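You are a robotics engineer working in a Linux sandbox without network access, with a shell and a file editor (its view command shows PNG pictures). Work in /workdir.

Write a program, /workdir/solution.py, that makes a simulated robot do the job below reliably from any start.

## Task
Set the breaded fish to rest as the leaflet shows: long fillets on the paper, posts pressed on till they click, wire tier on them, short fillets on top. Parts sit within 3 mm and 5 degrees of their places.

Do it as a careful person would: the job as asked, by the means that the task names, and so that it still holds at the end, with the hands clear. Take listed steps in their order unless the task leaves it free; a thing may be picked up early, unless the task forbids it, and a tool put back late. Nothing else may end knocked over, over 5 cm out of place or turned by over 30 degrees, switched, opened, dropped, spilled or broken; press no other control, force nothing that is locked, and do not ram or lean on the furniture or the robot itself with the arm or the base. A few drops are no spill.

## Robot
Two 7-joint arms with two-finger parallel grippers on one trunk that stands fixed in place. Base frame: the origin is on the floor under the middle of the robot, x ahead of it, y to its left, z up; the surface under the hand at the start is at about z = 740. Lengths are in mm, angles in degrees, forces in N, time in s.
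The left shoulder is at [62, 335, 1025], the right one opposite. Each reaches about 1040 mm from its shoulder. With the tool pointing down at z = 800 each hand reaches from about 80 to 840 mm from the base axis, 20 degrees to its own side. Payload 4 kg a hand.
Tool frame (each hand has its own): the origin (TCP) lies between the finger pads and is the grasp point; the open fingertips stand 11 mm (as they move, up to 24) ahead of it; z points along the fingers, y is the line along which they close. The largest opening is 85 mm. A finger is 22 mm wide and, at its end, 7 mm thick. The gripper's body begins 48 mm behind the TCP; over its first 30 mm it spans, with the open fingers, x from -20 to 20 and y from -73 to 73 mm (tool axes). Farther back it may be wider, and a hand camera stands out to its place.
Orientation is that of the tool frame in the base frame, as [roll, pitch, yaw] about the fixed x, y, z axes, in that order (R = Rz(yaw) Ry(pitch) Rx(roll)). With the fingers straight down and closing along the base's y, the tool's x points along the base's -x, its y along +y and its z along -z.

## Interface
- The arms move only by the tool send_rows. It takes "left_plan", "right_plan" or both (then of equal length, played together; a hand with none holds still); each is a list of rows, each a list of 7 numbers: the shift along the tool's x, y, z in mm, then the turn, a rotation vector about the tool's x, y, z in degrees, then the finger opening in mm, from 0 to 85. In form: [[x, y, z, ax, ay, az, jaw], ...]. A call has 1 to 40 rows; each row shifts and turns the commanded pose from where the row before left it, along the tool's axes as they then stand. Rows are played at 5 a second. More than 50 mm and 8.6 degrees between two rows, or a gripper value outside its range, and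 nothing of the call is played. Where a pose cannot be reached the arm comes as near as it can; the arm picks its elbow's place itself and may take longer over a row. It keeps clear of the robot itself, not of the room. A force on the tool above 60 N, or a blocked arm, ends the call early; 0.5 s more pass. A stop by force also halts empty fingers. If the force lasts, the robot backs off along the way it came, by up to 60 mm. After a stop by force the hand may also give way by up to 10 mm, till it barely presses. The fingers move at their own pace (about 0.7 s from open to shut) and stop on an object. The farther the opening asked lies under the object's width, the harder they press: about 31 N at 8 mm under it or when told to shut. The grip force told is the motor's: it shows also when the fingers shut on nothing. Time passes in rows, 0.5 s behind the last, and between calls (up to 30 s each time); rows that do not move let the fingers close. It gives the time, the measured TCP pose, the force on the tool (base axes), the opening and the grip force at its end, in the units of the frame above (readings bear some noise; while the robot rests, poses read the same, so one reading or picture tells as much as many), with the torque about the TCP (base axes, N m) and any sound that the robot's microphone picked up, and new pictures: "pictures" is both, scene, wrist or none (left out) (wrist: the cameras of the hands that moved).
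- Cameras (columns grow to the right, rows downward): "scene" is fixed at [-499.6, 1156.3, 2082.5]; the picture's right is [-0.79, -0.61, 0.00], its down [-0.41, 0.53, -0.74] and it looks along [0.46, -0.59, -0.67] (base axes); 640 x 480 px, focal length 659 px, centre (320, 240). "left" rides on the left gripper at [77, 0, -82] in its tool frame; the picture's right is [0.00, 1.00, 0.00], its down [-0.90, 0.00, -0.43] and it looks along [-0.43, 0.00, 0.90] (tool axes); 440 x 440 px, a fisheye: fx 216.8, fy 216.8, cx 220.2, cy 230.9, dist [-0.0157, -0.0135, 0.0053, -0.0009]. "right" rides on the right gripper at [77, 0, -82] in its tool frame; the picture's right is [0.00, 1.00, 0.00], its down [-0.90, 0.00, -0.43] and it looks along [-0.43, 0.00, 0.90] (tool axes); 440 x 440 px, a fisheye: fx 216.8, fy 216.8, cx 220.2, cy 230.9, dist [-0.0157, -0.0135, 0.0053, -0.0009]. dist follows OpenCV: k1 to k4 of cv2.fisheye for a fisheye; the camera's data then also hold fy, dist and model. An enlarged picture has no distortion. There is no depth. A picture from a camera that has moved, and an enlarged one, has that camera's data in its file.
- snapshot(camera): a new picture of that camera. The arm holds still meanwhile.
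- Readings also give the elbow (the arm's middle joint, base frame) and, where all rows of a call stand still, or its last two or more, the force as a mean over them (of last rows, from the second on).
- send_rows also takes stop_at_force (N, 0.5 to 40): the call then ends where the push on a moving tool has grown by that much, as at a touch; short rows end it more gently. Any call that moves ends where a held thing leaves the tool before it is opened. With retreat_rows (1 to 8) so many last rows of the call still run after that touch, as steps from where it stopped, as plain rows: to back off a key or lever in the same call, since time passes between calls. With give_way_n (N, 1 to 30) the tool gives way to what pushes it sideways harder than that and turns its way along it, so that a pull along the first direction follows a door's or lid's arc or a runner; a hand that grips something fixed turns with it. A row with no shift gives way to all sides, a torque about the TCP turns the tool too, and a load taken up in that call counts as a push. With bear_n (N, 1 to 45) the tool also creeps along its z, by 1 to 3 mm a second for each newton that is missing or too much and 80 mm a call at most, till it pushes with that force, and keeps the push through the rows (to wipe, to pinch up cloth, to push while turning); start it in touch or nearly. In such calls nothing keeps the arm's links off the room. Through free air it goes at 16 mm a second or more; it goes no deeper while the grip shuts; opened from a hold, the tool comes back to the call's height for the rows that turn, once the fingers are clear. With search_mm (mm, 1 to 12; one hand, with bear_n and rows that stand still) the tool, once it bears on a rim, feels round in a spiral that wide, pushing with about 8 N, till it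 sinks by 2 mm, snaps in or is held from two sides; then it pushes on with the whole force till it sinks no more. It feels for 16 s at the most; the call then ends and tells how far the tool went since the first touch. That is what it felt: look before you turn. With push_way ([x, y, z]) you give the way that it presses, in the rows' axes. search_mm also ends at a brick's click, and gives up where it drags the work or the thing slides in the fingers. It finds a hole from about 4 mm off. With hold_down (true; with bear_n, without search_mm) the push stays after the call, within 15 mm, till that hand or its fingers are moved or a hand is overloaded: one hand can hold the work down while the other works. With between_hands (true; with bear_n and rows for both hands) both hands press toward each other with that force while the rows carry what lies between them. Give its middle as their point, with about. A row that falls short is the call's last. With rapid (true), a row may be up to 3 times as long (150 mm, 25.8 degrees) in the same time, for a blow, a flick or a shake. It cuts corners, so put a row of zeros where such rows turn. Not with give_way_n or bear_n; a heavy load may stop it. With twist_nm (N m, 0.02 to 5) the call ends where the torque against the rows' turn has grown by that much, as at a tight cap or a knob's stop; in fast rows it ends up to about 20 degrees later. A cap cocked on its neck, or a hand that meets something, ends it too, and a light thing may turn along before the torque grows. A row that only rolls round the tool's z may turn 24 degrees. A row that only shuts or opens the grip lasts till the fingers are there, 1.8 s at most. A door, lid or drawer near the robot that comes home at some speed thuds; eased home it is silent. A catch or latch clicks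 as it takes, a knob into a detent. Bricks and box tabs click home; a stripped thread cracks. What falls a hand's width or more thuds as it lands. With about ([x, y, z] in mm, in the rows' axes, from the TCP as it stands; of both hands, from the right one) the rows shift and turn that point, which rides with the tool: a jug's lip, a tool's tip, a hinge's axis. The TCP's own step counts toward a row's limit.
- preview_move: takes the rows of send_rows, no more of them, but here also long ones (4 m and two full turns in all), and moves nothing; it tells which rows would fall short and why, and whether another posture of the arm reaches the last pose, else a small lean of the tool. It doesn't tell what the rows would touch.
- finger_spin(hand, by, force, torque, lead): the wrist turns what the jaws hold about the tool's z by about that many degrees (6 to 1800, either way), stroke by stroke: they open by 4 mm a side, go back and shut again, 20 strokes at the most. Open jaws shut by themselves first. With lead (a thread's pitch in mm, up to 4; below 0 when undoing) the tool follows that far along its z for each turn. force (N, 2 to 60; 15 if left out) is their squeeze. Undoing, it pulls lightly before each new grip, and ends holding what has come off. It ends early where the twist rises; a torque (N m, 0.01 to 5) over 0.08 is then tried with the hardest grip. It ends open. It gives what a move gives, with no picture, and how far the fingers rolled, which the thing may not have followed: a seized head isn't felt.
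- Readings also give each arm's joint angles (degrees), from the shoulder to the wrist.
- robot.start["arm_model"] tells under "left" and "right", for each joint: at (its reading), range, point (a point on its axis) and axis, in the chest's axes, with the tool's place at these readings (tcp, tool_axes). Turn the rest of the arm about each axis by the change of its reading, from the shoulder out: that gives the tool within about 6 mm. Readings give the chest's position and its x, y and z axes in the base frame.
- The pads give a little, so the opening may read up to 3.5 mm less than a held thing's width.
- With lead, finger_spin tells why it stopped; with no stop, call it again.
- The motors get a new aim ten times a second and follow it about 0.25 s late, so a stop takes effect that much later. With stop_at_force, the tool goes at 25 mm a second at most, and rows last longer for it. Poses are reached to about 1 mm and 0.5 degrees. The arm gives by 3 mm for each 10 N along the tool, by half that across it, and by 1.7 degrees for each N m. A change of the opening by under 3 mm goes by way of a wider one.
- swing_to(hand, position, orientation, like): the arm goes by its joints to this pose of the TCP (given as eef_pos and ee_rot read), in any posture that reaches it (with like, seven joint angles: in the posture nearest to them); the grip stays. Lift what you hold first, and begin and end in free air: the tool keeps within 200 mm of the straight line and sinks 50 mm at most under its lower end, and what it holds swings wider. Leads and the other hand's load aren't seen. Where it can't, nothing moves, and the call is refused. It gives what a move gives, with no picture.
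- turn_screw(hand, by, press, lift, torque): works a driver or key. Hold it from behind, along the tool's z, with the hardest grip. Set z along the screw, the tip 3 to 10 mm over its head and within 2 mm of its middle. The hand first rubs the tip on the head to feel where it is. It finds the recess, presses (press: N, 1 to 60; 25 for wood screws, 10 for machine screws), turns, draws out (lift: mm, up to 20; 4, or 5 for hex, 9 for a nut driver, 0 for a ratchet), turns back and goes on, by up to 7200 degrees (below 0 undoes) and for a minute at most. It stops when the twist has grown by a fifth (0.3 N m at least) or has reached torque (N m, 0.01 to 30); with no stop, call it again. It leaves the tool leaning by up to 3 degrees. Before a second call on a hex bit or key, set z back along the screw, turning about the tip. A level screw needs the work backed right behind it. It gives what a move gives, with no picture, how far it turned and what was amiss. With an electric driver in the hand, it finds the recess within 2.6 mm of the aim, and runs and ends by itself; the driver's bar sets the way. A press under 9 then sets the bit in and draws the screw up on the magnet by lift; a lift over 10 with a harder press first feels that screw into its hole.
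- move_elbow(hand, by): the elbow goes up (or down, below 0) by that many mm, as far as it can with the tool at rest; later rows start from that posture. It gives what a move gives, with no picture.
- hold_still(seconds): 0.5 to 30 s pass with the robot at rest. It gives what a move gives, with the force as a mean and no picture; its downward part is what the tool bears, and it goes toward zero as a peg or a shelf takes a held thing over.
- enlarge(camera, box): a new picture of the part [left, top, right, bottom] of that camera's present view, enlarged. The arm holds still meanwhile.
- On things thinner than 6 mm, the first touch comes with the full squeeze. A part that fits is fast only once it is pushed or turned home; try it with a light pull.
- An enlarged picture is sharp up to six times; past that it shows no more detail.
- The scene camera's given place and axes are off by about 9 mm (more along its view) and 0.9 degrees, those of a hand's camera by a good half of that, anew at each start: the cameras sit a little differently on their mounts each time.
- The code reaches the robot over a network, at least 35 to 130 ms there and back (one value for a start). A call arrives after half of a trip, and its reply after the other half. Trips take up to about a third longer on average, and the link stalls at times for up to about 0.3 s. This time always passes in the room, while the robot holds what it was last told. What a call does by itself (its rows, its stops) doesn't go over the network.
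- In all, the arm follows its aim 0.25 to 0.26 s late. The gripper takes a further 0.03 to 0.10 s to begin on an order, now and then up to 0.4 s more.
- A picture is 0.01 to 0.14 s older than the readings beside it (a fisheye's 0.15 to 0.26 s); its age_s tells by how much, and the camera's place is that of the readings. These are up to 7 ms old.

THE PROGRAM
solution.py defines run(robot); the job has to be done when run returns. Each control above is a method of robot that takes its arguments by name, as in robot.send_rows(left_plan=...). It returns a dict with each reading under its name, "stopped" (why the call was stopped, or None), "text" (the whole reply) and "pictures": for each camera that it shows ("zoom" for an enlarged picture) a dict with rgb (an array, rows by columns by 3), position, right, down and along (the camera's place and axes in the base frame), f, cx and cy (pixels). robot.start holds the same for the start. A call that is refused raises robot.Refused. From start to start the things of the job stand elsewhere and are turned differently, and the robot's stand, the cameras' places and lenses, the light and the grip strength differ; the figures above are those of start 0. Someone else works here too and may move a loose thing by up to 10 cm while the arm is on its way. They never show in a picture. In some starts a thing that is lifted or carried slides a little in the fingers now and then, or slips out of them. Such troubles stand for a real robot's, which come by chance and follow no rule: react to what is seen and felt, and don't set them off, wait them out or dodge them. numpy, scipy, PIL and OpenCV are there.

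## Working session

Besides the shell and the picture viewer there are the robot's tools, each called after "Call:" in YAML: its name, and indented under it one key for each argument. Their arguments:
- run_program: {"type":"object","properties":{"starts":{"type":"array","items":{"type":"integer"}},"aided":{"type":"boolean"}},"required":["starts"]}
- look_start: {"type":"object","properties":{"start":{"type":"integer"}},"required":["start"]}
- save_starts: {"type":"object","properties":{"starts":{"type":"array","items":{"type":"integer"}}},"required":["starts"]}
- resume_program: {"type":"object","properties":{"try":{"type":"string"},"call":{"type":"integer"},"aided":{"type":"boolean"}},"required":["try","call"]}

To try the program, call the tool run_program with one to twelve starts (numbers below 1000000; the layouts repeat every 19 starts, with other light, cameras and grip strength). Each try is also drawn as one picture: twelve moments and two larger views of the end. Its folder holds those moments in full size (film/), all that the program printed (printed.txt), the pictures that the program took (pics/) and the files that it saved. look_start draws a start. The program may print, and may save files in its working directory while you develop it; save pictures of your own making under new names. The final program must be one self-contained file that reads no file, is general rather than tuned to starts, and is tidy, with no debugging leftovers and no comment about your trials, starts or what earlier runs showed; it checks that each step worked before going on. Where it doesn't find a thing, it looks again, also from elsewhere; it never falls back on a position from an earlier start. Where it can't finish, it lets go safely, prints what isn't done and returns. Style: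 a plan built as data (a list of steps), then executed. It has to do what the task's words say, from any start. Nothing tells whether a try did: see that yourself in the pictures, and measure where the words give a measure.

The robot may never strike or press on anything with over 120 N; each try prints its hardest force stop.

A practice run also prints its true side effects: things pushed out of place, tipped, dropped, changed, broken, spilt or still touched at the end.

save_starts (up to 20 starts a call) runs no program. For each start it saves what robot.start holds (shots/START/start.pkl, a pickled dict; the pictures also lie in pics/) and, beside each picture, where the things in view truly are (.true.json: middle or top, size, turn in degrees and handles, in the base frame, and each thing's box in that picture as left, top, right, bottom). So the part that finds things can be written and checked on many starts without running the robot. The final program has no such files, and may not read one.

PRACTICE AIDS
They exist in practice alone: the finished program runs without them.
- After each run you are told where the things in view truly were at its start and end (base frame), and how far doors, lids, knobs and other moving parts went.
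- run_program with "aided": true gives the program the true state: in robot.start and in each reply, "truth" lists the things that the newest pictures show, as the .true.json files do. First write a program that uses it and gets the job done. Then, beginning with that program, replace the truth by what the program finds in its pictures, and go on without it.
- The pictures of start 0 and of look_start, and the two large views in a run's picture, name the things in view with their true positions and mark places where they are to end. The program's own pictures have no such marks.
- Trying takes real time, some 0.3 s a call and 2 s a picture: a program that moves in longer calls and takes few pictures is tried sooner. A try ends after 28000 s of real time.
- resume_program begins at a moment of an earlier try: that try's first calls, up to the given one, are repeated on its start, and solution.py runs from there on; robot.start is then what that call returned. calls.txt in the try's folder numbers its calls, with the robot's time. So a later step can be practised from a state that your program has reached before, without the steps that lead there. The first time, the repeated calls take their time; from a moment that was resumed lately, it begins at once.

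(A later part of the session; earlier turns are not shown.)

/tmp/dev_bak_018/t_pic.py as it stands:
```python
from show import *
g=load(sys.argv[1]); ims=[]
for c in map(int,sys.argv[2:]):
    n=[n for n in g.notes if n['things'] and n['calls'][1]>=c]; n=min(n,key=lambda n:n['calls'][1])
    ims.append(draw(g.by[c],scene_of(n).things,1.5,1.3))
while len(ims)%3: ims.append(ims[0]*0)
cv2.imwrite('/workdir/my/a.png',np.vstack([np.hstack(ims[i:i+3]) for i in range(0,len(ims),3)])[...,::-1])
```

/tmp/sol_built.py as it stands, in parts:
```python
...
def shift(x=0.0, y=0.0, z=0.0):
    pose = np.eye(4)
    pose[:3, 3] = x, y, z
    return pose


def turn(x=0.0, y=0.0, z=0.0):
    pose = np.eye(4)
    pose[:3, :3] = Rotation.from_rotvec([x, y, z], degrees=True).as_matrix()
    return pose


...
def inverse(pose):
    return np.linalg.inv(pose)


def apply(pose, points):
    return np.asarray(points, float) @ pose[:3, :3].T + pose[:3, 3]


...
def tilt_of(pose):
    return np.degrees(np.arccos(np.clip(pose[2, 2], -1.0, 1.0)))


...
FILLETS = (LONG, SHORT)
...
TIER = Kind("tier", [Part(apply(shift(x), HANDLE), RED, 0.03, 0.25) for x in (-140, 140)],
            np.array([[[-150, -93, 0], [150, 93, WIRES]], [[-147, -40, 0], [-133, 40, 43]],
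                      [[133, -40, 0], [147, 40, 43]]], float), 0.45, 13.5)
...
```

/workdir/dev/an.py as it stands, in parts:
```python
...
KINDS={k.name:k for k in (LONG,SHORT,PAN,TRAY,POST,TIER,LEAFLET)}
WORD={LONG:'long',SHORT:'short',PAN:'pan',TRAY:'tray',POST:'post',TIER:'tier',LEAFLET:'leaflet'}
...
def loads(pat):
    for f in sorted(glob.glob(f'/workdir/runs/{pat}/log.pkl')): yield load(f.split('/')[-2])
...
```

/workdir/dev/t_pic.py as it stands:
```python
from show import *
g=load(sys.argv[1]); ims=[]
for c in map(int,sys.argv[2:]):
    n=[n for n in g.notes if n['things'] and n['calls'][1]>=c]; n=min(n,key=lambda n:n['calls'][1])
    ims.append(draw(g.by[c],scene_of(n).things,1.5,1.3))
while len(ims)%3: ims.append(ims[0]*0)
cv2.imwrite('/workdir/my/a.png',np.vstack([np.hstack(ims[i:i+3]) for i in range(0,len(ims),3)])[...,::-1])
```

```bash
cd /workdir/dev; export OMP_NUM_THREADS=1 OPENBLAS_NUM_THREADS=1; cat > t_droop.py <<'EOF'
from an import *
for g in loads(sys.argv[1]):
    tk=[n for n in g.notes if n['name']=='take' and n['args'][0][1]=='tier' and n['out'] is True]
    if not tk: continue
    c=tk[-1]['calls'][1]; s=tk[-1]['args'][1][1]; e=min([n['calls'][0] for n in g.notes if n['name']=='let_go' and n['calls'][0]>c],default=c+10)
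    T=[(i-c,t['tilt']) for i in range(c-1,e+1) for t in g.L[i][2].get('truth') or [] if 'tier' in t['name']]
    R=[(i-c,g.L[i][2]) for i in range(c-1,e+1) if s+'_wrist_torque' in g.L[i][2]]
    print(g.name[4:],s,'lean',round(tilt_of(tk[-1]['args'][1][2]@turn(y=180))),'grip',R[1][1][s+'_finger_force'],'w',R[1][1][s+'_grip_width'],'Fz',R[1][1][s+'_ft_force'][2],'tilts',[t for _,t in T],'tq',[round(float(np.hypot(*r[s+'_wrist_torque'][:2])),2) for _,r in R[1:4]])
EOF
timeout 500 python3 -u t_droop.py '01[5679]*'; python3 show.py 019_start224 calls 419 430 | cut -c1-200; python3 t_pic.py 019_start224 426 432 433 435 436 444
```

```text
start58 left lean 0 grip 39.5 w 12.6 Fz -2.3 tilts [0, 0, 2, 2, 2, 2, 2, 2, 0, 0, 0, 0, 0, 0, 0] tq [0.34, 0.36, 0.38]
start65 left lean 0 grip 36.7 w 13.2 Fz -3.1 tilts [0, 0, 2, 2, 2, 2, 2, 2, 2, 2, 2, 2, 2, 2, 2, 2, 0, 0, 0, 0, 0, 0, 0] tq [0.39, 0.38, 0.4]
start71 left lean 0 grip 34.7 w 12.9 Fz -2.4 tilts [0, 0, 2, 2, 2, 2, 2, 2, 2, 2, 0, 0, 0, 1, 1, 1, 0] tq [0.37, 0.36, 0.38]
start74 left lean 0 grip 43.7 w 12.5 Fz -2.0 tilts [0, 0, 2, 2, 2, 2, 2, 2, 2, 2, 0, 0, 0, 0, 1, 1, 0] tq [0.33, 0.4, 0.4]
start79 left lean 0 grip 29.7 w 12.7 Fz -1.6 tilts [0, 0, 2, 2, 2, 2, 2, 2, 0, 0, 0, 0, 0, 0, 0] tq [0.39, 0.38, 0.38]
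start80 left lean 0 grip 33.9 w 12.6 Fz -2.6 tilts [0, 1, 2, 2, 2, 2, 2, 2, 2, 2, 2, 2, 0, 0, 0, 0, 1, 1, 0] tq [0.31, 0.4, 0.37]
start82 left lean 0 grip 40.2 w 12.8 Fz -2.1 tilts [0, 1, 2, 2, 2, 2, 2, 2, 0, 0, 0, 0, 0, 0, 0] tq [0.36, 0.36, 0.38]
start91 left lean 0 grip 19.5 w 13.0 Fz -1.9 tilts [0, 2, 6, 6, 6, 6, 6, 6, 6, 6, 6, 6, 3, 3, 3, 3, 2, 3, 0] tq [0.38, 0.13, 0.17]
start100 left lean 0 grip 37.7 w 13.0 Fz -3.7 tilts [0, 0, 2, 1, 1, 1, 1, 1, 0, 0, 0, 0, 0, 0, 0] tq [0.36, 0.38, 0.39]
start102 left lean 0 grip 22.8 w 13.4 Fz -3.1 tilts [0, 2, 1, 1, 1, 1, 1, 1, 1, 1, 0, 0, 0, 0, 0, 0, 0] tq [0.38, 0.35, 0.36]
start103 left lean 0 grip 39.5 w 12.7 Fz -2.5 tilts [0, 0, 2, 2, 2, 2, 2, 1, 1, 1, 1, 1, 1, 1, 0, 0, 0, 0, 0, 0, 0] tq [0.4, 0.33, 0.36]
start105 left lean 0 grip 22.4 w 12.7 Fz -2.5 tilts [0, 1, 1, 1, 1, 1, 1, 1, 1, 1, 0, 0, 0, 1, 1, 1, 0] tq [0.39, 0.38, 0.37]
start106 left lean 0 grip 21.2 w 13.3 Fz -3.1 tilts [0, 2, 2, 2, 2, 2, 2, 2, 2, 2, 0, 0, 0, 0, 0, 0, 0] tq [0.4, 0.33, 0.38]
start108 left lean 0 grip 24.8 w 13.2 Fz -2.6 tilts [0, 2, 1, 1, 1, 1, 1, 1, 1, 1, 1, 1, 0, 0, 0, 0, 0, 0, 0] tq [0.4, 0.36, 0.36]
start111 left lean 0 grip 39.8 w 12.7 Fz -2.7 tilts [0, 1, 2, 2, 2, 2, 2, 2, 0, 0, 0, 0, 0, 1, 1] tq [0.35, 0.41, 0.33]
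start112 left lean 0 grip 28.3 w 13.0 Fz -2.3 tilts [0, 1, 2, 2, 2, 2, 2, 2, 2, 2, 2, 2, 2, 2, 0, 0, 0, 0, 0, 0, 0] tq [0.39, 0.41, 0.36]
start113 left lean 0 grip 41.7 w 12.8 Fz -3.1 tilts [0, 0, 2, 2, 2, 2, 2, 2, 0, 0, 0, 0, 0, 0, 0] tq [0.37, 0.37, 0.38]
start95 left lean 0 grip 38.8 w 12.8 Fz -3.0 tilts [0, 1, 2, 2, 2, 2, 2, 2, 0, 0, 0, 0, 0, 1, 0] tq [0.35, 0.41, 0.38]
start96 left lean 0 grip 36.1 w 13.0 Fz -2.4 tilts [0, 1, 2, 2, 2, 2, 2, 2, 0, 0, 0, 1, 1, 0, 0] tq [0.39, 0.34, 0.39]
start119 left lean 0 grip 24.8 w 12.9 Fz -2.5 tilts [0, 1, 1, 1, 1, 1, 1, 1, 1, 1, 1, 1, 1, 1, 0, 0, 0, 0, 0, 0, 0] tq [0.34, 0.32, 0.36]
start127 left lean 0 grip 26.0 w 13.2 Fz -2.4 tilts [0, 1, 1, 1, 1, 1, 1, 1, 1, 1, 1, 0, 0, 0, 0, 0, 0, 0] tq [0.37, 0.36, 0.4]
start220 left lean 0 grip 24.8 w 13.3 Fz -2.0 tilts [0, 2, 1, 1, 1, 1, 1, 1, 1, 1, 0, 0, 0, 0, 0, 0, 0] tq [0.35, 0.35, 0.37]
start222 left lean 0 grip 25.4 w 12.7 Fz -4.1 tilts [0, 1, 1, 1, 1, 1, 1, 1, 1, 1, 1, 0, 0, 0, 0, 0, 0, 0] tq [0.33, 0.41, 0.36]
start223 right lean 0 grip 37.1 w 13.0 Fz -2.4 tilts [0, 0, 1, 1, 1, 1, 1, 1, 1, 1, 1, 1, 1, 1, 1, 1, 0, 0, 0, 0, 0, 0, 0] tq [0.39, 0.38, 0.37]
start224 left lean 0 grip 28.6 w 12.9 Fz -2.6 tilts [0, 1, 19, 19, 19, 19, 19, 19, 19, 19, 19, 19, 17, 17, 17, 15, 15, 15, 15] tq [0.38, 0.23, 0.18]
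start225 right lean 0 grip 28.7 w 13.5 Fz -3.6 tilts [0, 5, 0, 1, 1, 1, 1, 1, 1, 1, 1, 1, 1, 1, 1, 1, 0, 0, 0, 0, 1, 1, 0] tq [0.43, 0.35, 0.39]
start226 left lean 0 grip 35.1 w 12.6 Fz -2.6 tilts [0, 1, 2, 2, 2, 2, 2, 2, 2, 2, 0, 0, 0, 0, 0, 0, 0] tq [0.34, 0.36, 0.36]
start227 left lean 0 grip 29.1 w 12.8 Fz -3.0 tilts [0, 1, 1, 1, 1, 1, 1, 1, 0, 0, 0, 0, 0, 0, 0] tq [0.39, 0.37, 0.37]
419 send l 4 {} [496.9, 641.0, 834.5] [-179.8, -0.1, 62.9] F [0.1, 0.4, 0.8] w 39.4
420 send l 3 {} [497.3, 641.1, 826.5] [179.7, 0.1, 62.4] F [-0.2, -0.9, -0.1] w 39.4
421 send l 8 {'stop_at_force': 5.0} [496.8, 641.3, 794.8] [179.8, 0.2, 62.4] F [1.2, -0.7, -0.1] w 39.4
422 send l 1 {} [496.8, 641.4, 794.9] [179.8, 0.1, 62.5] F [-0.5, 0.9, 0.0] w 12.9
423 send l 7 {} [496.5, 641.4, 818.7] [179.9, 0.2, 62.4] F [0.0, 1.4, -2.6] w 12.9
424 send l 28 {} [588.2, 296.5, 898.4] [176.6, 0.1, 2.4] F [0.8, -0.6, -1.4] w 15.6
425 send r 21 {} [603.5, 12.7, 1005.0] [-179.8, -10.2, 93.1] F [0.8, -0.6, 0.5] w 85.0
426 snapshot right
427 send r 8 {} [607.1, -63.4, 1015.4] [179.7, -41.0, 93.1] F [-0.4, 0.6, 0.2] w 85.0
428 move r 0 {'hand': 'right', 'by': 300.0} [607.3, -63.7, 1014.4] [179.8, -40.9, 93.0] F [-0.1, -0.5, 0.0] w 85.0
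429 send r 3 {} [608.4, -93.0, 1018.5] [179.7, -53.0, 93.1] F [-0.6, 0.2, 0.1] w 85.0
430 move r 0 {'hand': 'right', 'by': 300.0} [608.7, -92.9, 1018.1] [179.7, -53.0, 93.1] F [0.5, -0.3, 0.3] w 85.0
```

View /workdir/my/a.png

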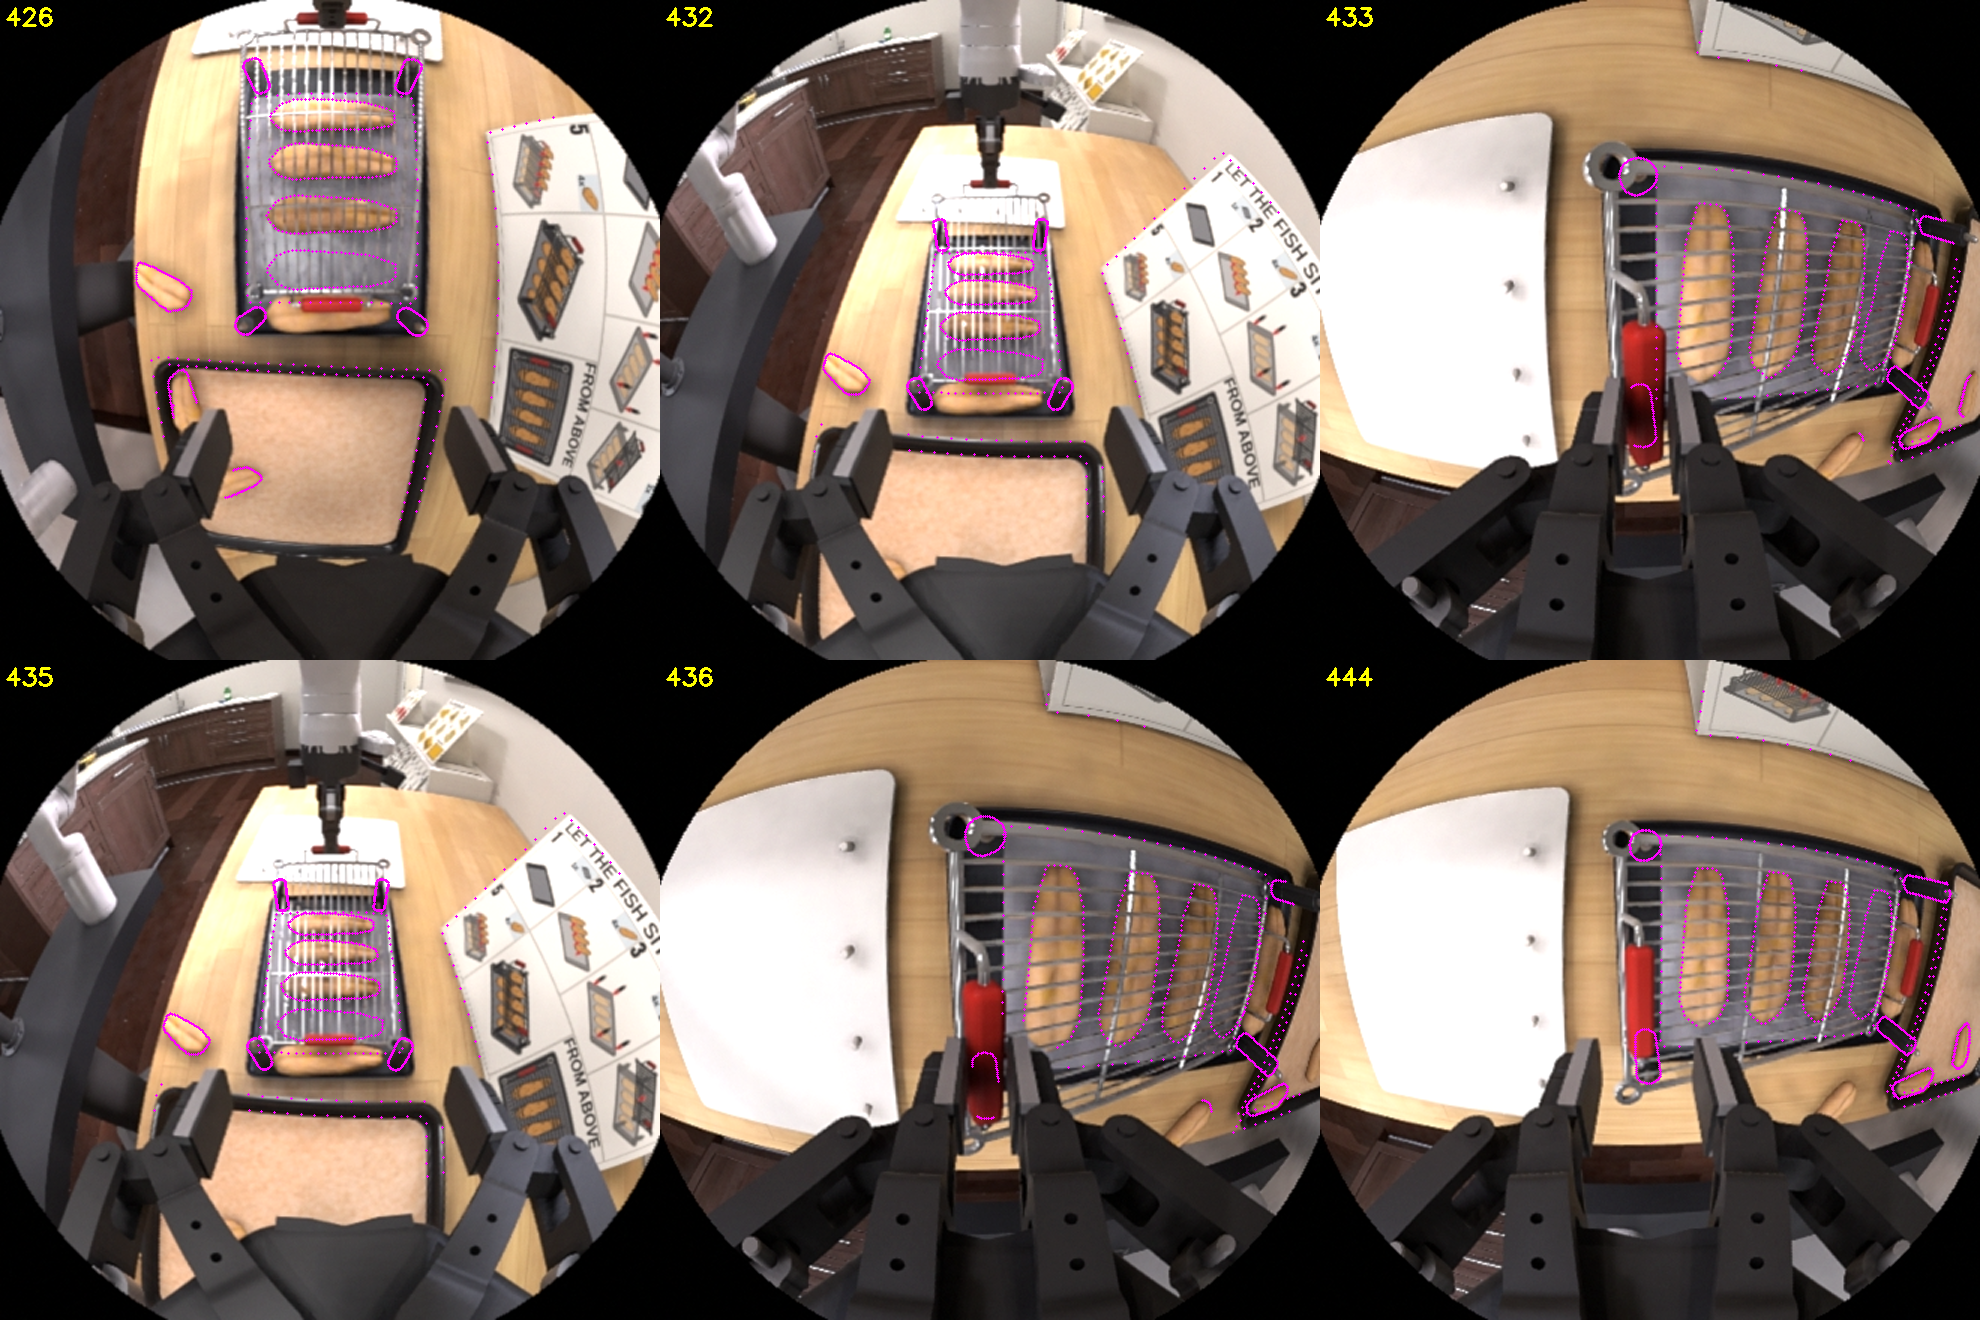

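```bash
cd /workdir/dev; export OMP_NUM_THREADS=1 OPENBLAS_NUM_THREADS=1; cat > t_slide.py <<'EOF'
from an import *
def tool(r,s):
    p=shift(*r[s+'_eef_pos']); p[:3,:3]=Rotation.from_euler('xyz',r[s+'_ee_rot'],degrees=True).as_matrix(); return p
tot=0
for g in loads(sys.argv[1]):
    slips=sum('left the tool' in (x[2].get('stopped') or '') for x in g.L[1:]); out=[]
    for n in g.notes:
        if n['name']=='take' and n['out'] is True:
            c=n['calls'][1]; s=n['args'][1][1]; kind=KINDS[n['args'][0][1]]; tot+=1
            if kind is TIER: continue
            e=min([m['calls'][0] for m in g.notes if m['name'] in('let_go','recover') and m['calls'][0]>=c],default=c+5); tr=[]
            for i in range(c-1,min(e-3,c+8)):
                r=g.L[i][2]
                if s+'_eef_pos' not in r or r[s+'_grip_width']<kind.width-6 or r[s+'_grip_width']>kind.width+6: continue
                T=[t for t in r.get('truth') or [] if WORD[kind] in t['name'] and np.linalg.norm(np.array(t['centre'])-r[s+'_eef_pos'])<45]
                if T: tr.append((i-c,apply(inverse(tool(r,s)),T[0]['centre']),T[0]['tilt'],r[s+'_grip_width']))
            for a,b in zip(tr,tr[1:]):
                if np.linalg.norm(a[1]-b[1])>2.2 or (kind in FILLETS and b[2]>3): out.append(f"{kind.name[:5]}@{c}+{b[0]} d{(b[1]-a[1]).round().astype(int).tolist()} t{a[2]}>{b[2]}"); break
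    if out or slips: print(g.name[4:],'slips',slips,out)
print(tot)
EOF
timeout 550 python3 -u t_slide.py '01[5679]*' | cut -c1-260; python3 show.py 015_start91 notes 380 420 | grep -i "tier" | cut -c1-150
```

```text
start58 slips 2 []
start80 slips 0 ['post@196+0 d[32, 30, 0] t0>0']
start100 slips 0 ['long @197+1 d[1, 1, 1] t0>5', 'short@503+1 d[2, 1, 0] t0>0']
start102 slips 2 ['long @159+1 d[0, 0, -2] t0>5']
start105 slips 0 ['long @141+3 d[0, 0, 0] t3>4', 'short@336+1 d[3, 0, -1] t0>2']
start106 slips 1 ['long @89+1 d[-1, 1, -1] t0>4']
start112 slips 1 ['long @109+1 d[0, 0, 0] t0>4']
start113 slips 0 ['post@227+3 d[1, 0, 2] t0>0']
start104 slips 0 ['long @138+1 d[1, 0, -2] t0>6']
start118 slips 0 ['post@359+0 d[-36, 24, 0] t0>0']
start119 slips 2 ['long @181+1 d[1, -1, 0] t0>4', 'post@405+1 d[1, 1, 3] t0>0']
start122 slips 1 ['post@464+3 d[0, 0, 2] t0>0']
start127 slips 1 []
start220 slips 1 ['long @215+3 d[1, -1, -1] t0>4', 'short@513+1 d[4, 1, 0] t0>2']
start222 slips 1 ['long @280+1 d[0, 1, 1] t0>4']
start223 slips 0 ['long @188+0 d[0, 0, 0] t174>174', 'short@528+0 d[0, 0, 0] t177>177', 'short@738+0 d[0, 0, 0] t177>178']
start224 slips 1 []
start226 slips 0 ['short@711+0 d[1, 0, 0] t21>21']
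start227 slips 2 ['long @288+0 d[0, 0, 0] t174>174', 'post@362+3 d[0, 1, 2] t0>0', 'short@720+0 d[0, 0, 0] t26>26']
472
```

```bash
cd /workdir/dev; wc -l *.py | tail -50; cat mk.sh
```

```text
    10 t_lf.py
    20 t_ly.py
    23 t_m2.py
    32 t_m3.py
    18 t_m4.py
    17 t_m5.py
     5 t_m6.py
    22 t_m7.py
    28 t_model.py
    12 t_mos.py
    13 t_mv.py
    13 t_n.py
     4 t_order.py
    19 t_p2.py
     7 t_pic.py
    37 t_plan.py
    14 t_post.py
    16 t_pr.py
    13 t_pr2.py
    25 t_prof.py
    14 t_q.py
    11 t_q2.py
    15 t_q3.py
    15 t_q4.py
    13 t_q5.py
     7 t_rel.py
    10 t_rob0.py
    12 t_rob1.py
    30 t_rob2.py
    10 t_rob3.py
     8 t_s1.py
    13 t_s10.py
    17 t_s2.py
     8 t_s3.py
    24 t_s4.py
    12 t_s5.py
    13 t_s6.py
     5 t_s7.py
    20 t_s8.py
    10 t_s9.py
    18 t_scan.py
    11 t_sl.py
    20 t_slide.py
     7 t_sum.py
    17 t_sw.py
    12 t_tr.py
    22 t_truth.py
    13 t_w.py
     6 truth.py
  4899 total
#!/bin/bash
cd /workdir/dev; cat a_core.py b_arm.py c_view.py d_fit.py e_shapes.py f_scene.py g_plan.py h_job.py > ../solution.py
[ "$1" = final ] || cat devtail.py >> ../solution.py
[ "$1" = inject ] && cat inject.py >> ../solution.py
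python3 -c "import ast;ast.parse(open('/workdir/solution.py').read())"; wc -l ../solution.py
```

```bash
cd /workdir/dev; cat h_job.py
```

```text
# ---------------------------------------------------------------- doing the job

# Where the hands look from: x, y, z, yaw and lean. The close rounds take turns for what the first one missed.
FIRST_ROUND = [
    (400, -465, 960, 20, 0), (580, -465, 1000, 180, 15), (580, -220, 1000, 180, 15), (400, -220, 960, -20, 0),
    (400, 570, 960, -5, 0), (580, 560, 1000, 180, 15), (580, 300, 1000, 180, 15), (580, 40, 1000, 180, 15),
    (400, 40, 960, 0, 0), (410, 350, 960, 43, 0)]
SIDESTEPS = [(0, 0, 0, 0, 0), (-30, 70, 20, 0, 0), (-30, 140, -10, 0, 0)]
CLOSE_ROUNDS = [[(x, y, 910, yaw, 15) for y in range(first, 600, 160) for x in xs]
                for first, xs, yaw in ((-410, (350, 510, 670), 90), (-490, (310, 460, 610), -90))]
OVERLOOK = shift(400.0, -260.0, 1060.0) @ pointing(60.0)  # where the right hand ends, while the left one is parked
NEAR = 50.0  # the height of the last look before the fingers go down
DROOP = 3.0  # by about this angle the tier sags when it hangs by one handle


class Lost(Trouble):
    """A thing is not where it should be; the table has to be looked over again."""


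@dataclass
class Held:
    arm: Arm
    thing: Thing      # its pose is where it was taken from
    load: np.ndarray  # its pose in the tool frame


class Job:
    """The steps of the job. Each returns whether its aim is now met, and may be called again."""

    def __init__(self, robot):
        readings = dict(robot.start)
        self.arms = [Arm(robot, side, readings) for side in ("right", "left")]
        self.scene, self.views, self.held = Scene(), [], None
        self.sidesteps, self.close_rounds = itertools.cycle(SIDESTEPS), itertools.cycle(CLOSE_ROUNDS)
        self.lost = False  # whether the table has to be looked over again

    # -- moving

    def holds(self, arm):
        return self.held if self.held and self.held.arm is arm else None

    def other(self, arm):
        return self.arms[arm is self.arms[0]]

    def surroundings(self, arm):
        """The scene that an arm has to keep clear of, with what the other arm holds."""
        held = self.holds(self.other(arm))
        return Scene(self.scene.things + ([Thing(held.thing.kind, held.arm.pose @ held.load)] if held else []))

    def travel(self, arm, goal):
        """Take the hand, and what it holds, over all things and round the leaflet to a pose."""
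        held = self.holds(arm)
        cloud, load = hand_cloud(round(max(arm.jaw, arm.width))), held and held.load
        if held:
            cloud = np.concatenate([cloud, apply(load, held.thing.kind.cloud)])
        pace = 30.0 if held else 45.0
        if apart(arm.aim, goal) < 15.0 and mismatch(arm.aim, goal)[1] < 12.0:
            return arm.move(goal, pace=pace, load=load)
        scene, other = self.surroundings(arm), self.other(arm)
        relief, ceiling = scene.relief(spare=5.0), scene.ceiling + (20.0 if held and held.thing.kind is TIER else 0.0)
        ends = [raised(pose, max(ceiling - apply(pose, cloud)[:, 2].min(), 0.0)) for pose in (arm.aim, goal)]
        routes = []
        for share in (0.0, 0.25, 0.5, 0.8):
            vias = [shift(*(share * ([440.0, 150.0 * arm.outward] - end[:2, 3])), 30.0 * share) @ end for end in ends]
            route = [ends[0], *vias, ends[1]] if share else ends
            way = [pose for start, end in zip(route, route[1:]) for pose in arm.way(start, end, load)[1:-1]]
            if not any(relief.hits(apply(pose, cloud)) for pose in way):
                gap = min(arm.gap(pose, other, other.aim) for pose in way)
                routes.append((min(arm.room(*way), gap - 170.0, 0.0) - share, route))
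                if routes[-1][0] >= -share:
                    break
        if not routes:
            raise Trouble(f"no free way for the {arm.side} hand")
        stops = [arm.aim, *max(routes, key=lambda route: route[0])[1], goal]
        arm.move(*(b for a, b in zip(stops, stops[1:]) if sum(mismatch(a, b)) > 0.01 or b is goal), pace=pace, load=load)

    def go(self, arm, goal):
        """Travel once the other arm, if it is idle, is out of the way."""
        other = self.other(arm)
        if not self.holds(other) and apart(other.aim, other.park) > 20.0:
            self.park(other)
        self.travel(arm, goal)

    def park(self, arm):
        self.travel(arm, arm.park)
        arm.straighten()

    def free(self, arm, poses):
        """Those of the poses at which the hand can stand in free air."""
        scene, other = self.surroundings(arm), self.other(arm)
        relief, lowest = scene.relief(spare=12.0), scene.ceiling + (55.0 if self.holds(arm) else 15.0)
        waiting = other.aim if self.holds(other) else other.park
        return [pose for pose in poses if pose[2, 3] > lowest and arm.room(pose) > 2.0
                and arm.gap(pose, other, waiting) > 240.0 and relief.admits(pose, OPEN)]

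    def look(self, arm, pose):
        if not self.holds(arm):
            arm.jaw = OPEN
        self.go(arm, pose)
        return arm.snapshot()

    # -- looking

    def look_round(self, stations):
        views = []
        for x, y, z, yaw, lean in stations:
            arm = self.arms[int(y > 0)]
            views += [self.look(arm, pose) for pose in self.free(arm, [shift(x, y, z) @ pointing(yaw, lean)])]
        return views

    def get_ready(self):
        for arm in self.arms:
            arm.jaw = OPEN
            arm.straighten()
            self.park(arm)
        return True

    def find_fixtures(self):
        """Find the pan and the leaflet, roughly; where that fails, the next try looks from a little aside."""
        self.views = self.look_round(np.add(FIRST_ROUND, next(self.sidesteps)))
        for kind in (PAN, LEAFLET):
            if not self.scene.find_large(kind, self.views):
                raise Trouble(f"the {kind.name} was not found")
        leaflet = self.scene.one(LEAFLET)
        leaflet.pose = leaflet.pose @ shift(y=-15.0)  # a margin, till the cameras are calibrated
        return True

    def views_round(self, arm, point, count):
        """Views of a point in ways that differ as much as may be."""
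        aims = point, point + 80.0 * unit((arm.shoulder - point) * [1, 1, 0])
        looks = itertools.product(aims, range(0, 360, 30), (-12, 5, 22, 40), (210, 260, 320))
        poses = self.free(arm, [arm.looking(*look) for look in looks])
        if len(poses) < count:
            raise Trouble("there is no place to look from")
        cameras = np.array(poses) @ arm.eye
        marks = np.hstack([cameras[:, :3, 0], cameras[:, :3, 3] / [250.0, 250.0, 80.0]])
        chosen = [cameras[:, 2, 2].argmin()]
        while len(chosen) < count:
            chosen.append(np.linalg.norm(marks[:, None] - marks[chosen], axis=2).min(1).argmax())
        return [self.look(arm, poses[index]) for index in sorted(chosen, key=lambda i: arm.posture(poses[i])[1])]

    def calibrate_camera(self, number):
        arm, pan = self.arms[number], self.scene.one(PAN)
        views = self.views_round(arm, apply(pan.pose, PAPER * UP), 8)
        earlier = [view for view in self.views if view.arm is arm and apart(view.camera, pan.pose) < 350.0]
        if not calibrate(arm, earlier + views, pan):
            self.views = []
            self.scene.find_large(PAN, views[-2:], around(pan.pose, 330.0))
            raise Trouble("the views of the pan do not agree")
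        return True

    def find_parts(self):
        """Find the parts that are not yet on the stand, looking again from nearer for what is missing."""
        scene = self.scene
        views, self.views = self.views or self.look_round(FIRST_ROUND), []
        scene.take_stock(views, strict=True)
        if scene.missing:
            scene.take_stock(views + self.look_round(next(self.close_rounds)), strict=False)
        if scene.missing:
            print("Not in sight: " + ", ".join(kind.name for kind in scene.missing))
        self.lost = False
        return not scene.missing

    def side_views(self, arm, point, distances=(280, 340)):
        """Two views of a point from directions well apart."""
        looks = itertools.product(range(0, 360, 30), (-15, 10, 35, 55), distances)
        poses = self.free(arm, [arm.looking(point, *look) for look in looks])
        if len(poses) < 2:
            raise Trouble("there is no place to look from")
        sights = np.array([(pose @ arm.eye)[:3, 2] for pose in poses])
        rolls = np.array([arm.posture(pose)[1] for pose in poses])
        effort = 3.0 * np.abs(sights @ sights.T - 0.7) + sights[:, 2] + sights[:, None, 2]
        effort += (np.abs(rolls - arm.joints[6])[:, None] + np.abs(rolls - rolls[:, None])) / 900.0
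        return [self.look(arm, poses[index]) for index in np.unravel_index(effort.argmin(), effort.shape)]

    def watch(self, thing, arm):
        """Bring a thing's pose up to date, from where the hand is or else from higher up. Returns the views."""
        views = [arm.snapshot()]
        if not self.scene.confirm(thing, views):
            views = self.side_views(arm, thing.pose[:3, 3])
            if not self.scene.follow(thing, views):
                raise self.give_up(thing)
        return views

    def give_up(self, thing):
        self.scene.things.remove(thing)
        self.scene.doubted.append(thing)
        return Lost(f"a {thing.kind.name} is not where it was")

    def check_stand(self, arm, views):
        """See by the pan, or by the tier once that is on, that the stand has not moved; else measure it anew."""
        scene = self.scene
        mark = scene.one(TIER, 0) or scene.one(PAN)
        known = mark.pose
        pose, quality = scene.refit(mark, views, 4.0)
        if quality > mark.kind.sure and stray(mark.kind, pose, known) < 2.5:
            pose = towards(known, known, pose, 0.15)
        elif scene.follow(mark, self.side_views(arm, known[:3, 3])):
            scene.confirm(mark, self.views_round(arm, mark.pose[:3, 3], 4))
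            pose, mark.pose = mark.pose, known
        else:
            raise Trouble(f"the {mark.kind.name} is not to be seen")
        if mark.kind is TIER and stray(TIER, pose, known) < 5.0:
            mark.pose = pose
        else:
            scene.move_stand(pose @ inverse(known))

    # -- taking and setting down

    def choose(self, kind, place):
        """The part for a place and its next move."""
        scene = self.scene
        things = [thing for thing in scene.all(kind) if thing.place == place]
        things = things or [thing for thing in scene.all(kind) if thing.place is None]
        if not things:
            raise Lost(f"no {kind.name} is in sight")
        planners = [Planner(scene, self.arms, thing) for thing in things]
        options = [(planner.best(place), planner.thing) for planner in planners]
        if kind in FILLETS and not any(move for move, _ in options):
            options = [(planner.drag(), planner.thing) for planner in planners]
        options = [option for option in options if option[0]]
        if not options:
            raise Lost(f"the hands cannot get at a {kind.name}")
        in_the_way = [thing for thing in things if thing.propped or scene.one(PAN).covers(thing.pose[:3, 3], 175, 120)]
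        return min(options, key=lambda option: option[0].cost - 30.0 * (option[1] in in_the_way))

    def approach(self, thing, move):
        """Bring the hand over its grip, looking on the way. False if the move no longer suits what is seen."""
        scene, arm, planned = self.scene, move.arm, thing.pose
        views = self.side_views(arm, planned[:3, 3], (200, 250)) if thing.fallen else []
        for height in (max(scene.ceiling - planned[2, 3], NEAR) + 20.0, NEAR):
            arm.jaw = move.jaw
            self.go(arm, raised(thing.pose @ move.grip, height))
            views += self.watch(thing, arm)
            distance, angle = mismatch(planned, thing.pose)
            if distance > 8.0 or angle > 10.0 or not scene.relief(thing, 0.0).admits(thing.pose @ move.grip, move.jaw):
                return False
        if thing.kind not in FILLETS:
            pose, quality = scene.refit(thing, views, 4.0)
            thing.pose = pose if quality > thing.kind.sure - 0.1 else thing.pose
        if apart(arm.aim, thing.pose @ move.grip) > 5.0:
            arm.jaw = move.jaw
            self.go(arm, raised(thing.pose @ move.grip, NEAR))
        arm.ease(thing.pose @ move.grip, (40.0, 32.0))
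        return True

    def take(self, thing, move):
        """Grip the thing and lift it. False if the move has to be planned anew."""
        arm, kind = move.arm, thing.kind
        if not self.approach(thing, move):
            return False
        tool = thing.pose @ move.grip
        if arm.lower(arm.pose[2, 3] - tool[2, 3], 5.0)["stopped"]:
            if arm.pose[2, 3] > tool[2, 3] + 3.0:
                self.scene.snags.append(tool)
                raise Lost("the fingers came down on something")
            arm.move(raised(arm.aim, 3.5))
        arm.grip(max(kind.width - 16.0, 0.0))
        if abs(arm.width - kind.width) > 6.0:
            raise Lost(f"the fingers did not close on a {kind.name}")
        self.scene.things.remove(thing)
        self.held = Held(arm, thing, inverse(arm.pose) @ thing.pose)
        if kind is POST:
            self.held.load[1, 3] = 0.0
        arm.move(raised(arm.aim, 25.0), pace=10.0)
        if arm.weight > (7.0 if kind is TIER else 3.0):
            self.scene.snags.append(tool)
            raise Lost(f"something else came up with a {kind.name}")
        return True

    def see_load(self, views, reach=8.0):
        """Measure how the thing lies in the fingers."""
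        arm, kind, load = self.held.arm, self.held.thing.kind, self.held.load
        if arm.width < kind.width - 7.0:
            raise Lost(f"a {kind.name} slipped out of the fingers")
        if kind is POST:
            tool, quality = fit([replace(FOOT, points=apply(load, FOOT.points))], arm.pose, views, (0, 1), 6.0)
            pose = tool @ load
        else:
            pose, quality = self.scene.refit(Thing(kind, arm.pose @ load), views, reach)
        if quality > kind.sure:
            self.held.load = inverse(arm.pose) @ pose

    def carry(self, spot, height):
        """Bring the load to a height over a spot on the pan."""
        self.go(self.held.arm, raised(self.over(spot), height))

    def over(self, spot):
        """The tool's pose that puts the load on a spot on the pan."""
        return self.scene.one(PAN).pose @ spot @ inverse(self.held.load)

    def show(self, spot):
        """Hold the load high over a spot, and measure both it and the pan."""
        self.carry(spot, max(self.scene.ceiling - TABLE - spot[2, 3], NEAR))
        views = [self.held.arm.snapshot()]
        self.see_load(views)
        self.check_stand(self.held.arm, views)

    def let_go(self, place):
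        """Open the fingers, lift the hand and note where the thing was left."""
        arm, thing = self.held.arm, self.held.thing
        thing.pose, thing.place, self.held = arm.pose @ self.held.load, place, None
        self.scene.things.append(thing)
        arm.grip(LET_GO[thing.kind])
        arm.move(raised(arm.aim, NEAR), pace=15.0)
        return thing

    # -- fillets

    def drag(self, fillet, move):
        """Slide a fillet along with a fingertip on its back."""
        arm, step = move.arm, (self.scene.one(PAN).pose @ move.spot - fillet.pose)[:3, 3]
        if self.approach(fillet, move):
            if not arm.lower(40.0, 3.0)["stopped"]:
                raise Lost("the fingers did not find the fillet")
            start, count = arm.pose, int(np.linalg.norm(step) / 4.0) + 1
            arm.bear(4.0, [step * max(i, 0) / count for i in range(-2, count + 1)])
            fillet.pose = shift(*(arm.pose - start)[:2, 3]) @ fillet.pose
            arm.move(raised(arm.aim, 2 * NEAR), pace=20.0)
            arm.grip(OPEN)
            self.watch(fillet, arm)

    def move_fillet(self, fillet, move, place):
        arm = move.arm
        if not move.jaw:
            return self.drag(fillet, move)
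        if not self.take(fillet, move):
            return
        self.show(move.spot)
        self.carry(move.spot, 20.0)
        self.see_load([arm.snapshot()])
        arm.ease(self.over(move.spot), (13.0, 8.0, 4.0))
        if not arm.lower(12.0, 3.0)["stopped"]:
            raise Lost("the fillet did not come to rest where it should")
        self.let_go(place if move.final else None)
        fillet.laid += move.final
        fillet.pose = flat(*fillet.pose[:2, 3], TABLE + move.spot[2, 3], yaw_of(fillet.pose))
        arm.jaw = OPEN
        arm.move(raised(arm.aim, 25.0))
        self.watch(fillet, arm)

    def sits(self, fillet, slack):
        """Whether a fillet is where it belongs, with more to spare the less often it has been laid."""
        if not fillet:
            return False
        distance, angle = mismatch(fillet.pose, self.scene.one(PAN).pose @ self.scene.spot(fillet.kind, fillet.place))
        return distance < min(1.1 + 0.3 * fillet.laid + slack, 2.5) and angle < 3.2

    def lay_fillet(self, kind, place, slack=0.0):
        if not self.sits(self.scene.one(kind, place), slack):
            move, fillet = self.choose(kind, place)
            self.move_fillet(fillet, move, place)
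        return self.sits(self.scene.one(kind, place), slack)

    def check_fillets(self, kind):
        """Look once more at a whole layer, and lay again what has moved."""
        pan = self.scene.one(PAN)
        arm = min(self.arms, key=lambda each: apart(each.aim, pan.pose))
        views = self.side_views(arm, apply(pan.pose, self.scene.spot(kind, 0)[2, 3] * UP), (220, 270))
        self.check_stand(arm, views)
        for fillet in self.scene.all(kind):
            if not self.scene.follow(fillet, views):
                raise self.give_up(fillet)
        return all(self.lay_fillet(kind, place, 0.7) for place in range(len(SLOTS)))

    def make_room(self):
        """Take short fillets that the stand would hem in over to the tray."""
        scene = self.scene
        stand = [(POST, number) for number in range(len(STUDS))] + [(TIER, 0)]
        built = Scene(Thing(kind, scene.one(PAN).pose @ scene.spot(kind, place), place) for kind, place in stand)
        built.things += scene.all(PAN, TRAY, LEAFLET, SHORT)
        for fillet in scene.all(SHORT):
            middle = fillet.pose[:3, 3]
            near = scene.one(PAN).covers(middle, 250, 190) and not scene.one(TRAY).covers(middle, 157, 170)
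            if near and not Planner(built, self.arms, fillet).best(3):
                planner = Planner(scene, self.arms, fillet)
                move = planner.aside() or planner.drag()
                if move:
                    self.move_fillet(fillet, move, None)
                    return False
        return True

    # -- posts

    def push_home(self, stud):
        """Lower the held post on its stud and press. True once it has clicked, or holds against a light pull."""
        arm, seat = self.held.arm, self.over(stud)
        self.carry(stud, 32.0)
        arm.ease(seat, (26.0, 21.0, 18.0))
        told = arm.lower(24.0, 4.0)["text"]
        if arm.pose[2, 3] > seat[2, 3] + 6.0:
            told += arm.bear(12.0, np.zeros((5, 3)), search_mm=6.0)["text"]
        for force in (18.0, 28.0):
            if "snap" not in told and arm.pose[2, 3] < seat[2, 3] + 6.0:
                told += arm.bear(force, np.zeros((4, 3)))["text"]
        return "snap" in told or bool(arm.lower(-6.0, 2.5)["stopped"])

    def press_post(self, place):
        move, post = self.choose(POST, place)
        if not self.take(post, move):
            return False
        for _ in range(3):
            self.show(shift(*(-0.8 * move.spot[:2, 3])) @ move.spot)
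            if self.push_home(move.spot):
                self.let_go(place)
                post.pose = self.scene.one(PAN).pose @ move.spot
                return True
        raise Trouble("a post did not click")

    # -- the tier

    def seat_tier(self):
        """One hand carries the tier by a handle while the other one watches its far end."""
        move, tier = self.choose(TIER, 0)
        arm, other = move.arm, self.other(move.arm)
        if not self.take(tier, move):
            return False
        near, far = (np.array([side * np.sign(move.grip[0, 3]) * 140.0, 0.0, 36.0]) for side in (1, -1))
        self.held.load = self.held.load @ shift(*near) @ turn(y=DROOP * np.sign(far[0])) @ shift(*-near)
        self.carry(move.spot, NEAR)
        views = self.side_views(other, apply(arm.pose @ self.held.load, far), (220, 280))
        self.see_load(views + [arm.snapshot()], 14.0)
        arm.move(raised(self.over(move.spot), 36.0), pace=10.0)
        self.see_load([other.snapshot(), arm.snapshot()])
        arm.ease(self.over(move.spot), (31.0, 27.0, 24.0))
        arm.lower(30.0, 6.0)
        self.let_go(0)
        seat = self.scene.one(PAN).pose @ move.spot
        tier.pose, quality = self.scene.refit(Thing(TIER, seat), [other.snapshot(), arm.snapshot()], 12.0)
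        if quality < TIER.sure:
            raise self.give_up(tier)
        distance, angle = mismatch(tier.pose, seat)
        if distance > 3.5 or angle > 1.5:
            return False
        tier.pose = flat(*tier.pose[:2, 3], seat[2, 3], yaw_of(tier.pose))
        return True

    # -- ending and recovering

    def hands_clear(self):
        self.go(self.arms[0], OVERLOOK)
        return True

    def recover(self):
        """Put back what is held, open the fingers and lift the hands."""
        held = self.held
        if held and held.arm.width > held.thing.kind.width - 7.0:
            origin = held.thing.pose
            with suppress(Trouble, held.arm.robot.Refused):
                self.go(held.arm, raised(origin, 25.0) @ inverse(held.load))
            held.arm.lower(held.arm.pose[2, 3] - TABLE - 15.0, 4.0)
            self.let_go(None)
        self.lost, self.held = self.lost or bool(self.held), None
        for arm in self.arms:
            if arm.pose[2, 3] < self.scene.ceiling + 25.0:
                arm.grip(arm.width + 8.0 * (arm.jaw < arm.width - 3.0))
                arm.move(raised(arm.aim, self.scene.ceiling + 30.0 - arm.pose[2, 3]), pace=20.0)


@dataclass
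class Step:
    aim: str
    action: object
    arguments: tuple = ()
    tries: int = 12


PLAN = [
    Step("get the arms ready", Job.get_ready),
    Step("find the pan and the leaflet", Job.find_fixtures, tries=3),
    *(Step(f"calibrate camera {number + 1} on the pan", Job.calibrate_camera, (number,), 4) for number in range(2)),
    Step("find the tray and the parts", Job.find_parts, tries=3),
    *(Step(f"lay long fillet {place + 1} on the paper", Job.lay_fillet, (LONG, place)) for place in range(4)),
    Step("check the long fillets", Job.check_fillets, (LONG,)),
    Step("make room round the pan", Job.make_room),
    *(Step(f"press post {place + 1} on till it clicks", Job.press_post, (place,)) for place in range(4)),
    Step("check the long fillets before they are covered", Job.check_fillets, (LONG,)),
    Step("set the wire tier on the posts", Job.seat_tier),
    *(Step(f"lay short fillet {place + 1} on the tier", Job.lay_fillet, (SHORT, place)) for place in range(4)),
    Step("check the short fillets", Job.check_fillets, (SHORT,)),
    Step("take the hands away", Job.hands_clear),
]


def carry_out(job, step, refused):
    """Try a step till its aim is met. Returns whether it is."""
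    for _ in range(step.tries):
        try:
            if job.lost and step.action is not Job.find_parts:
                job.find_parts()
            if step.action(job, *step.arguments):
                return True
        except (Trouble, refused) as trouble:
            print(f"{step.aim}: {trouble}")
            job.lost |= isinstance(trouble, Lost)
            with suppress(Trouble, refused):
                job.recover()
    return False


def run(robot):
    job = Job(robot)
    for number, step in enumerate(PLAN):
        if not carry_out(job, step, robot.Refused):
            with suppress(Trouble, robot.Refused):
                job.hands_clear()
            print(f"Not done: {step.aim}, and the {len(PLAN) - number - 1} steps after it.")
            return
    print("The fish is set to rest.")
```

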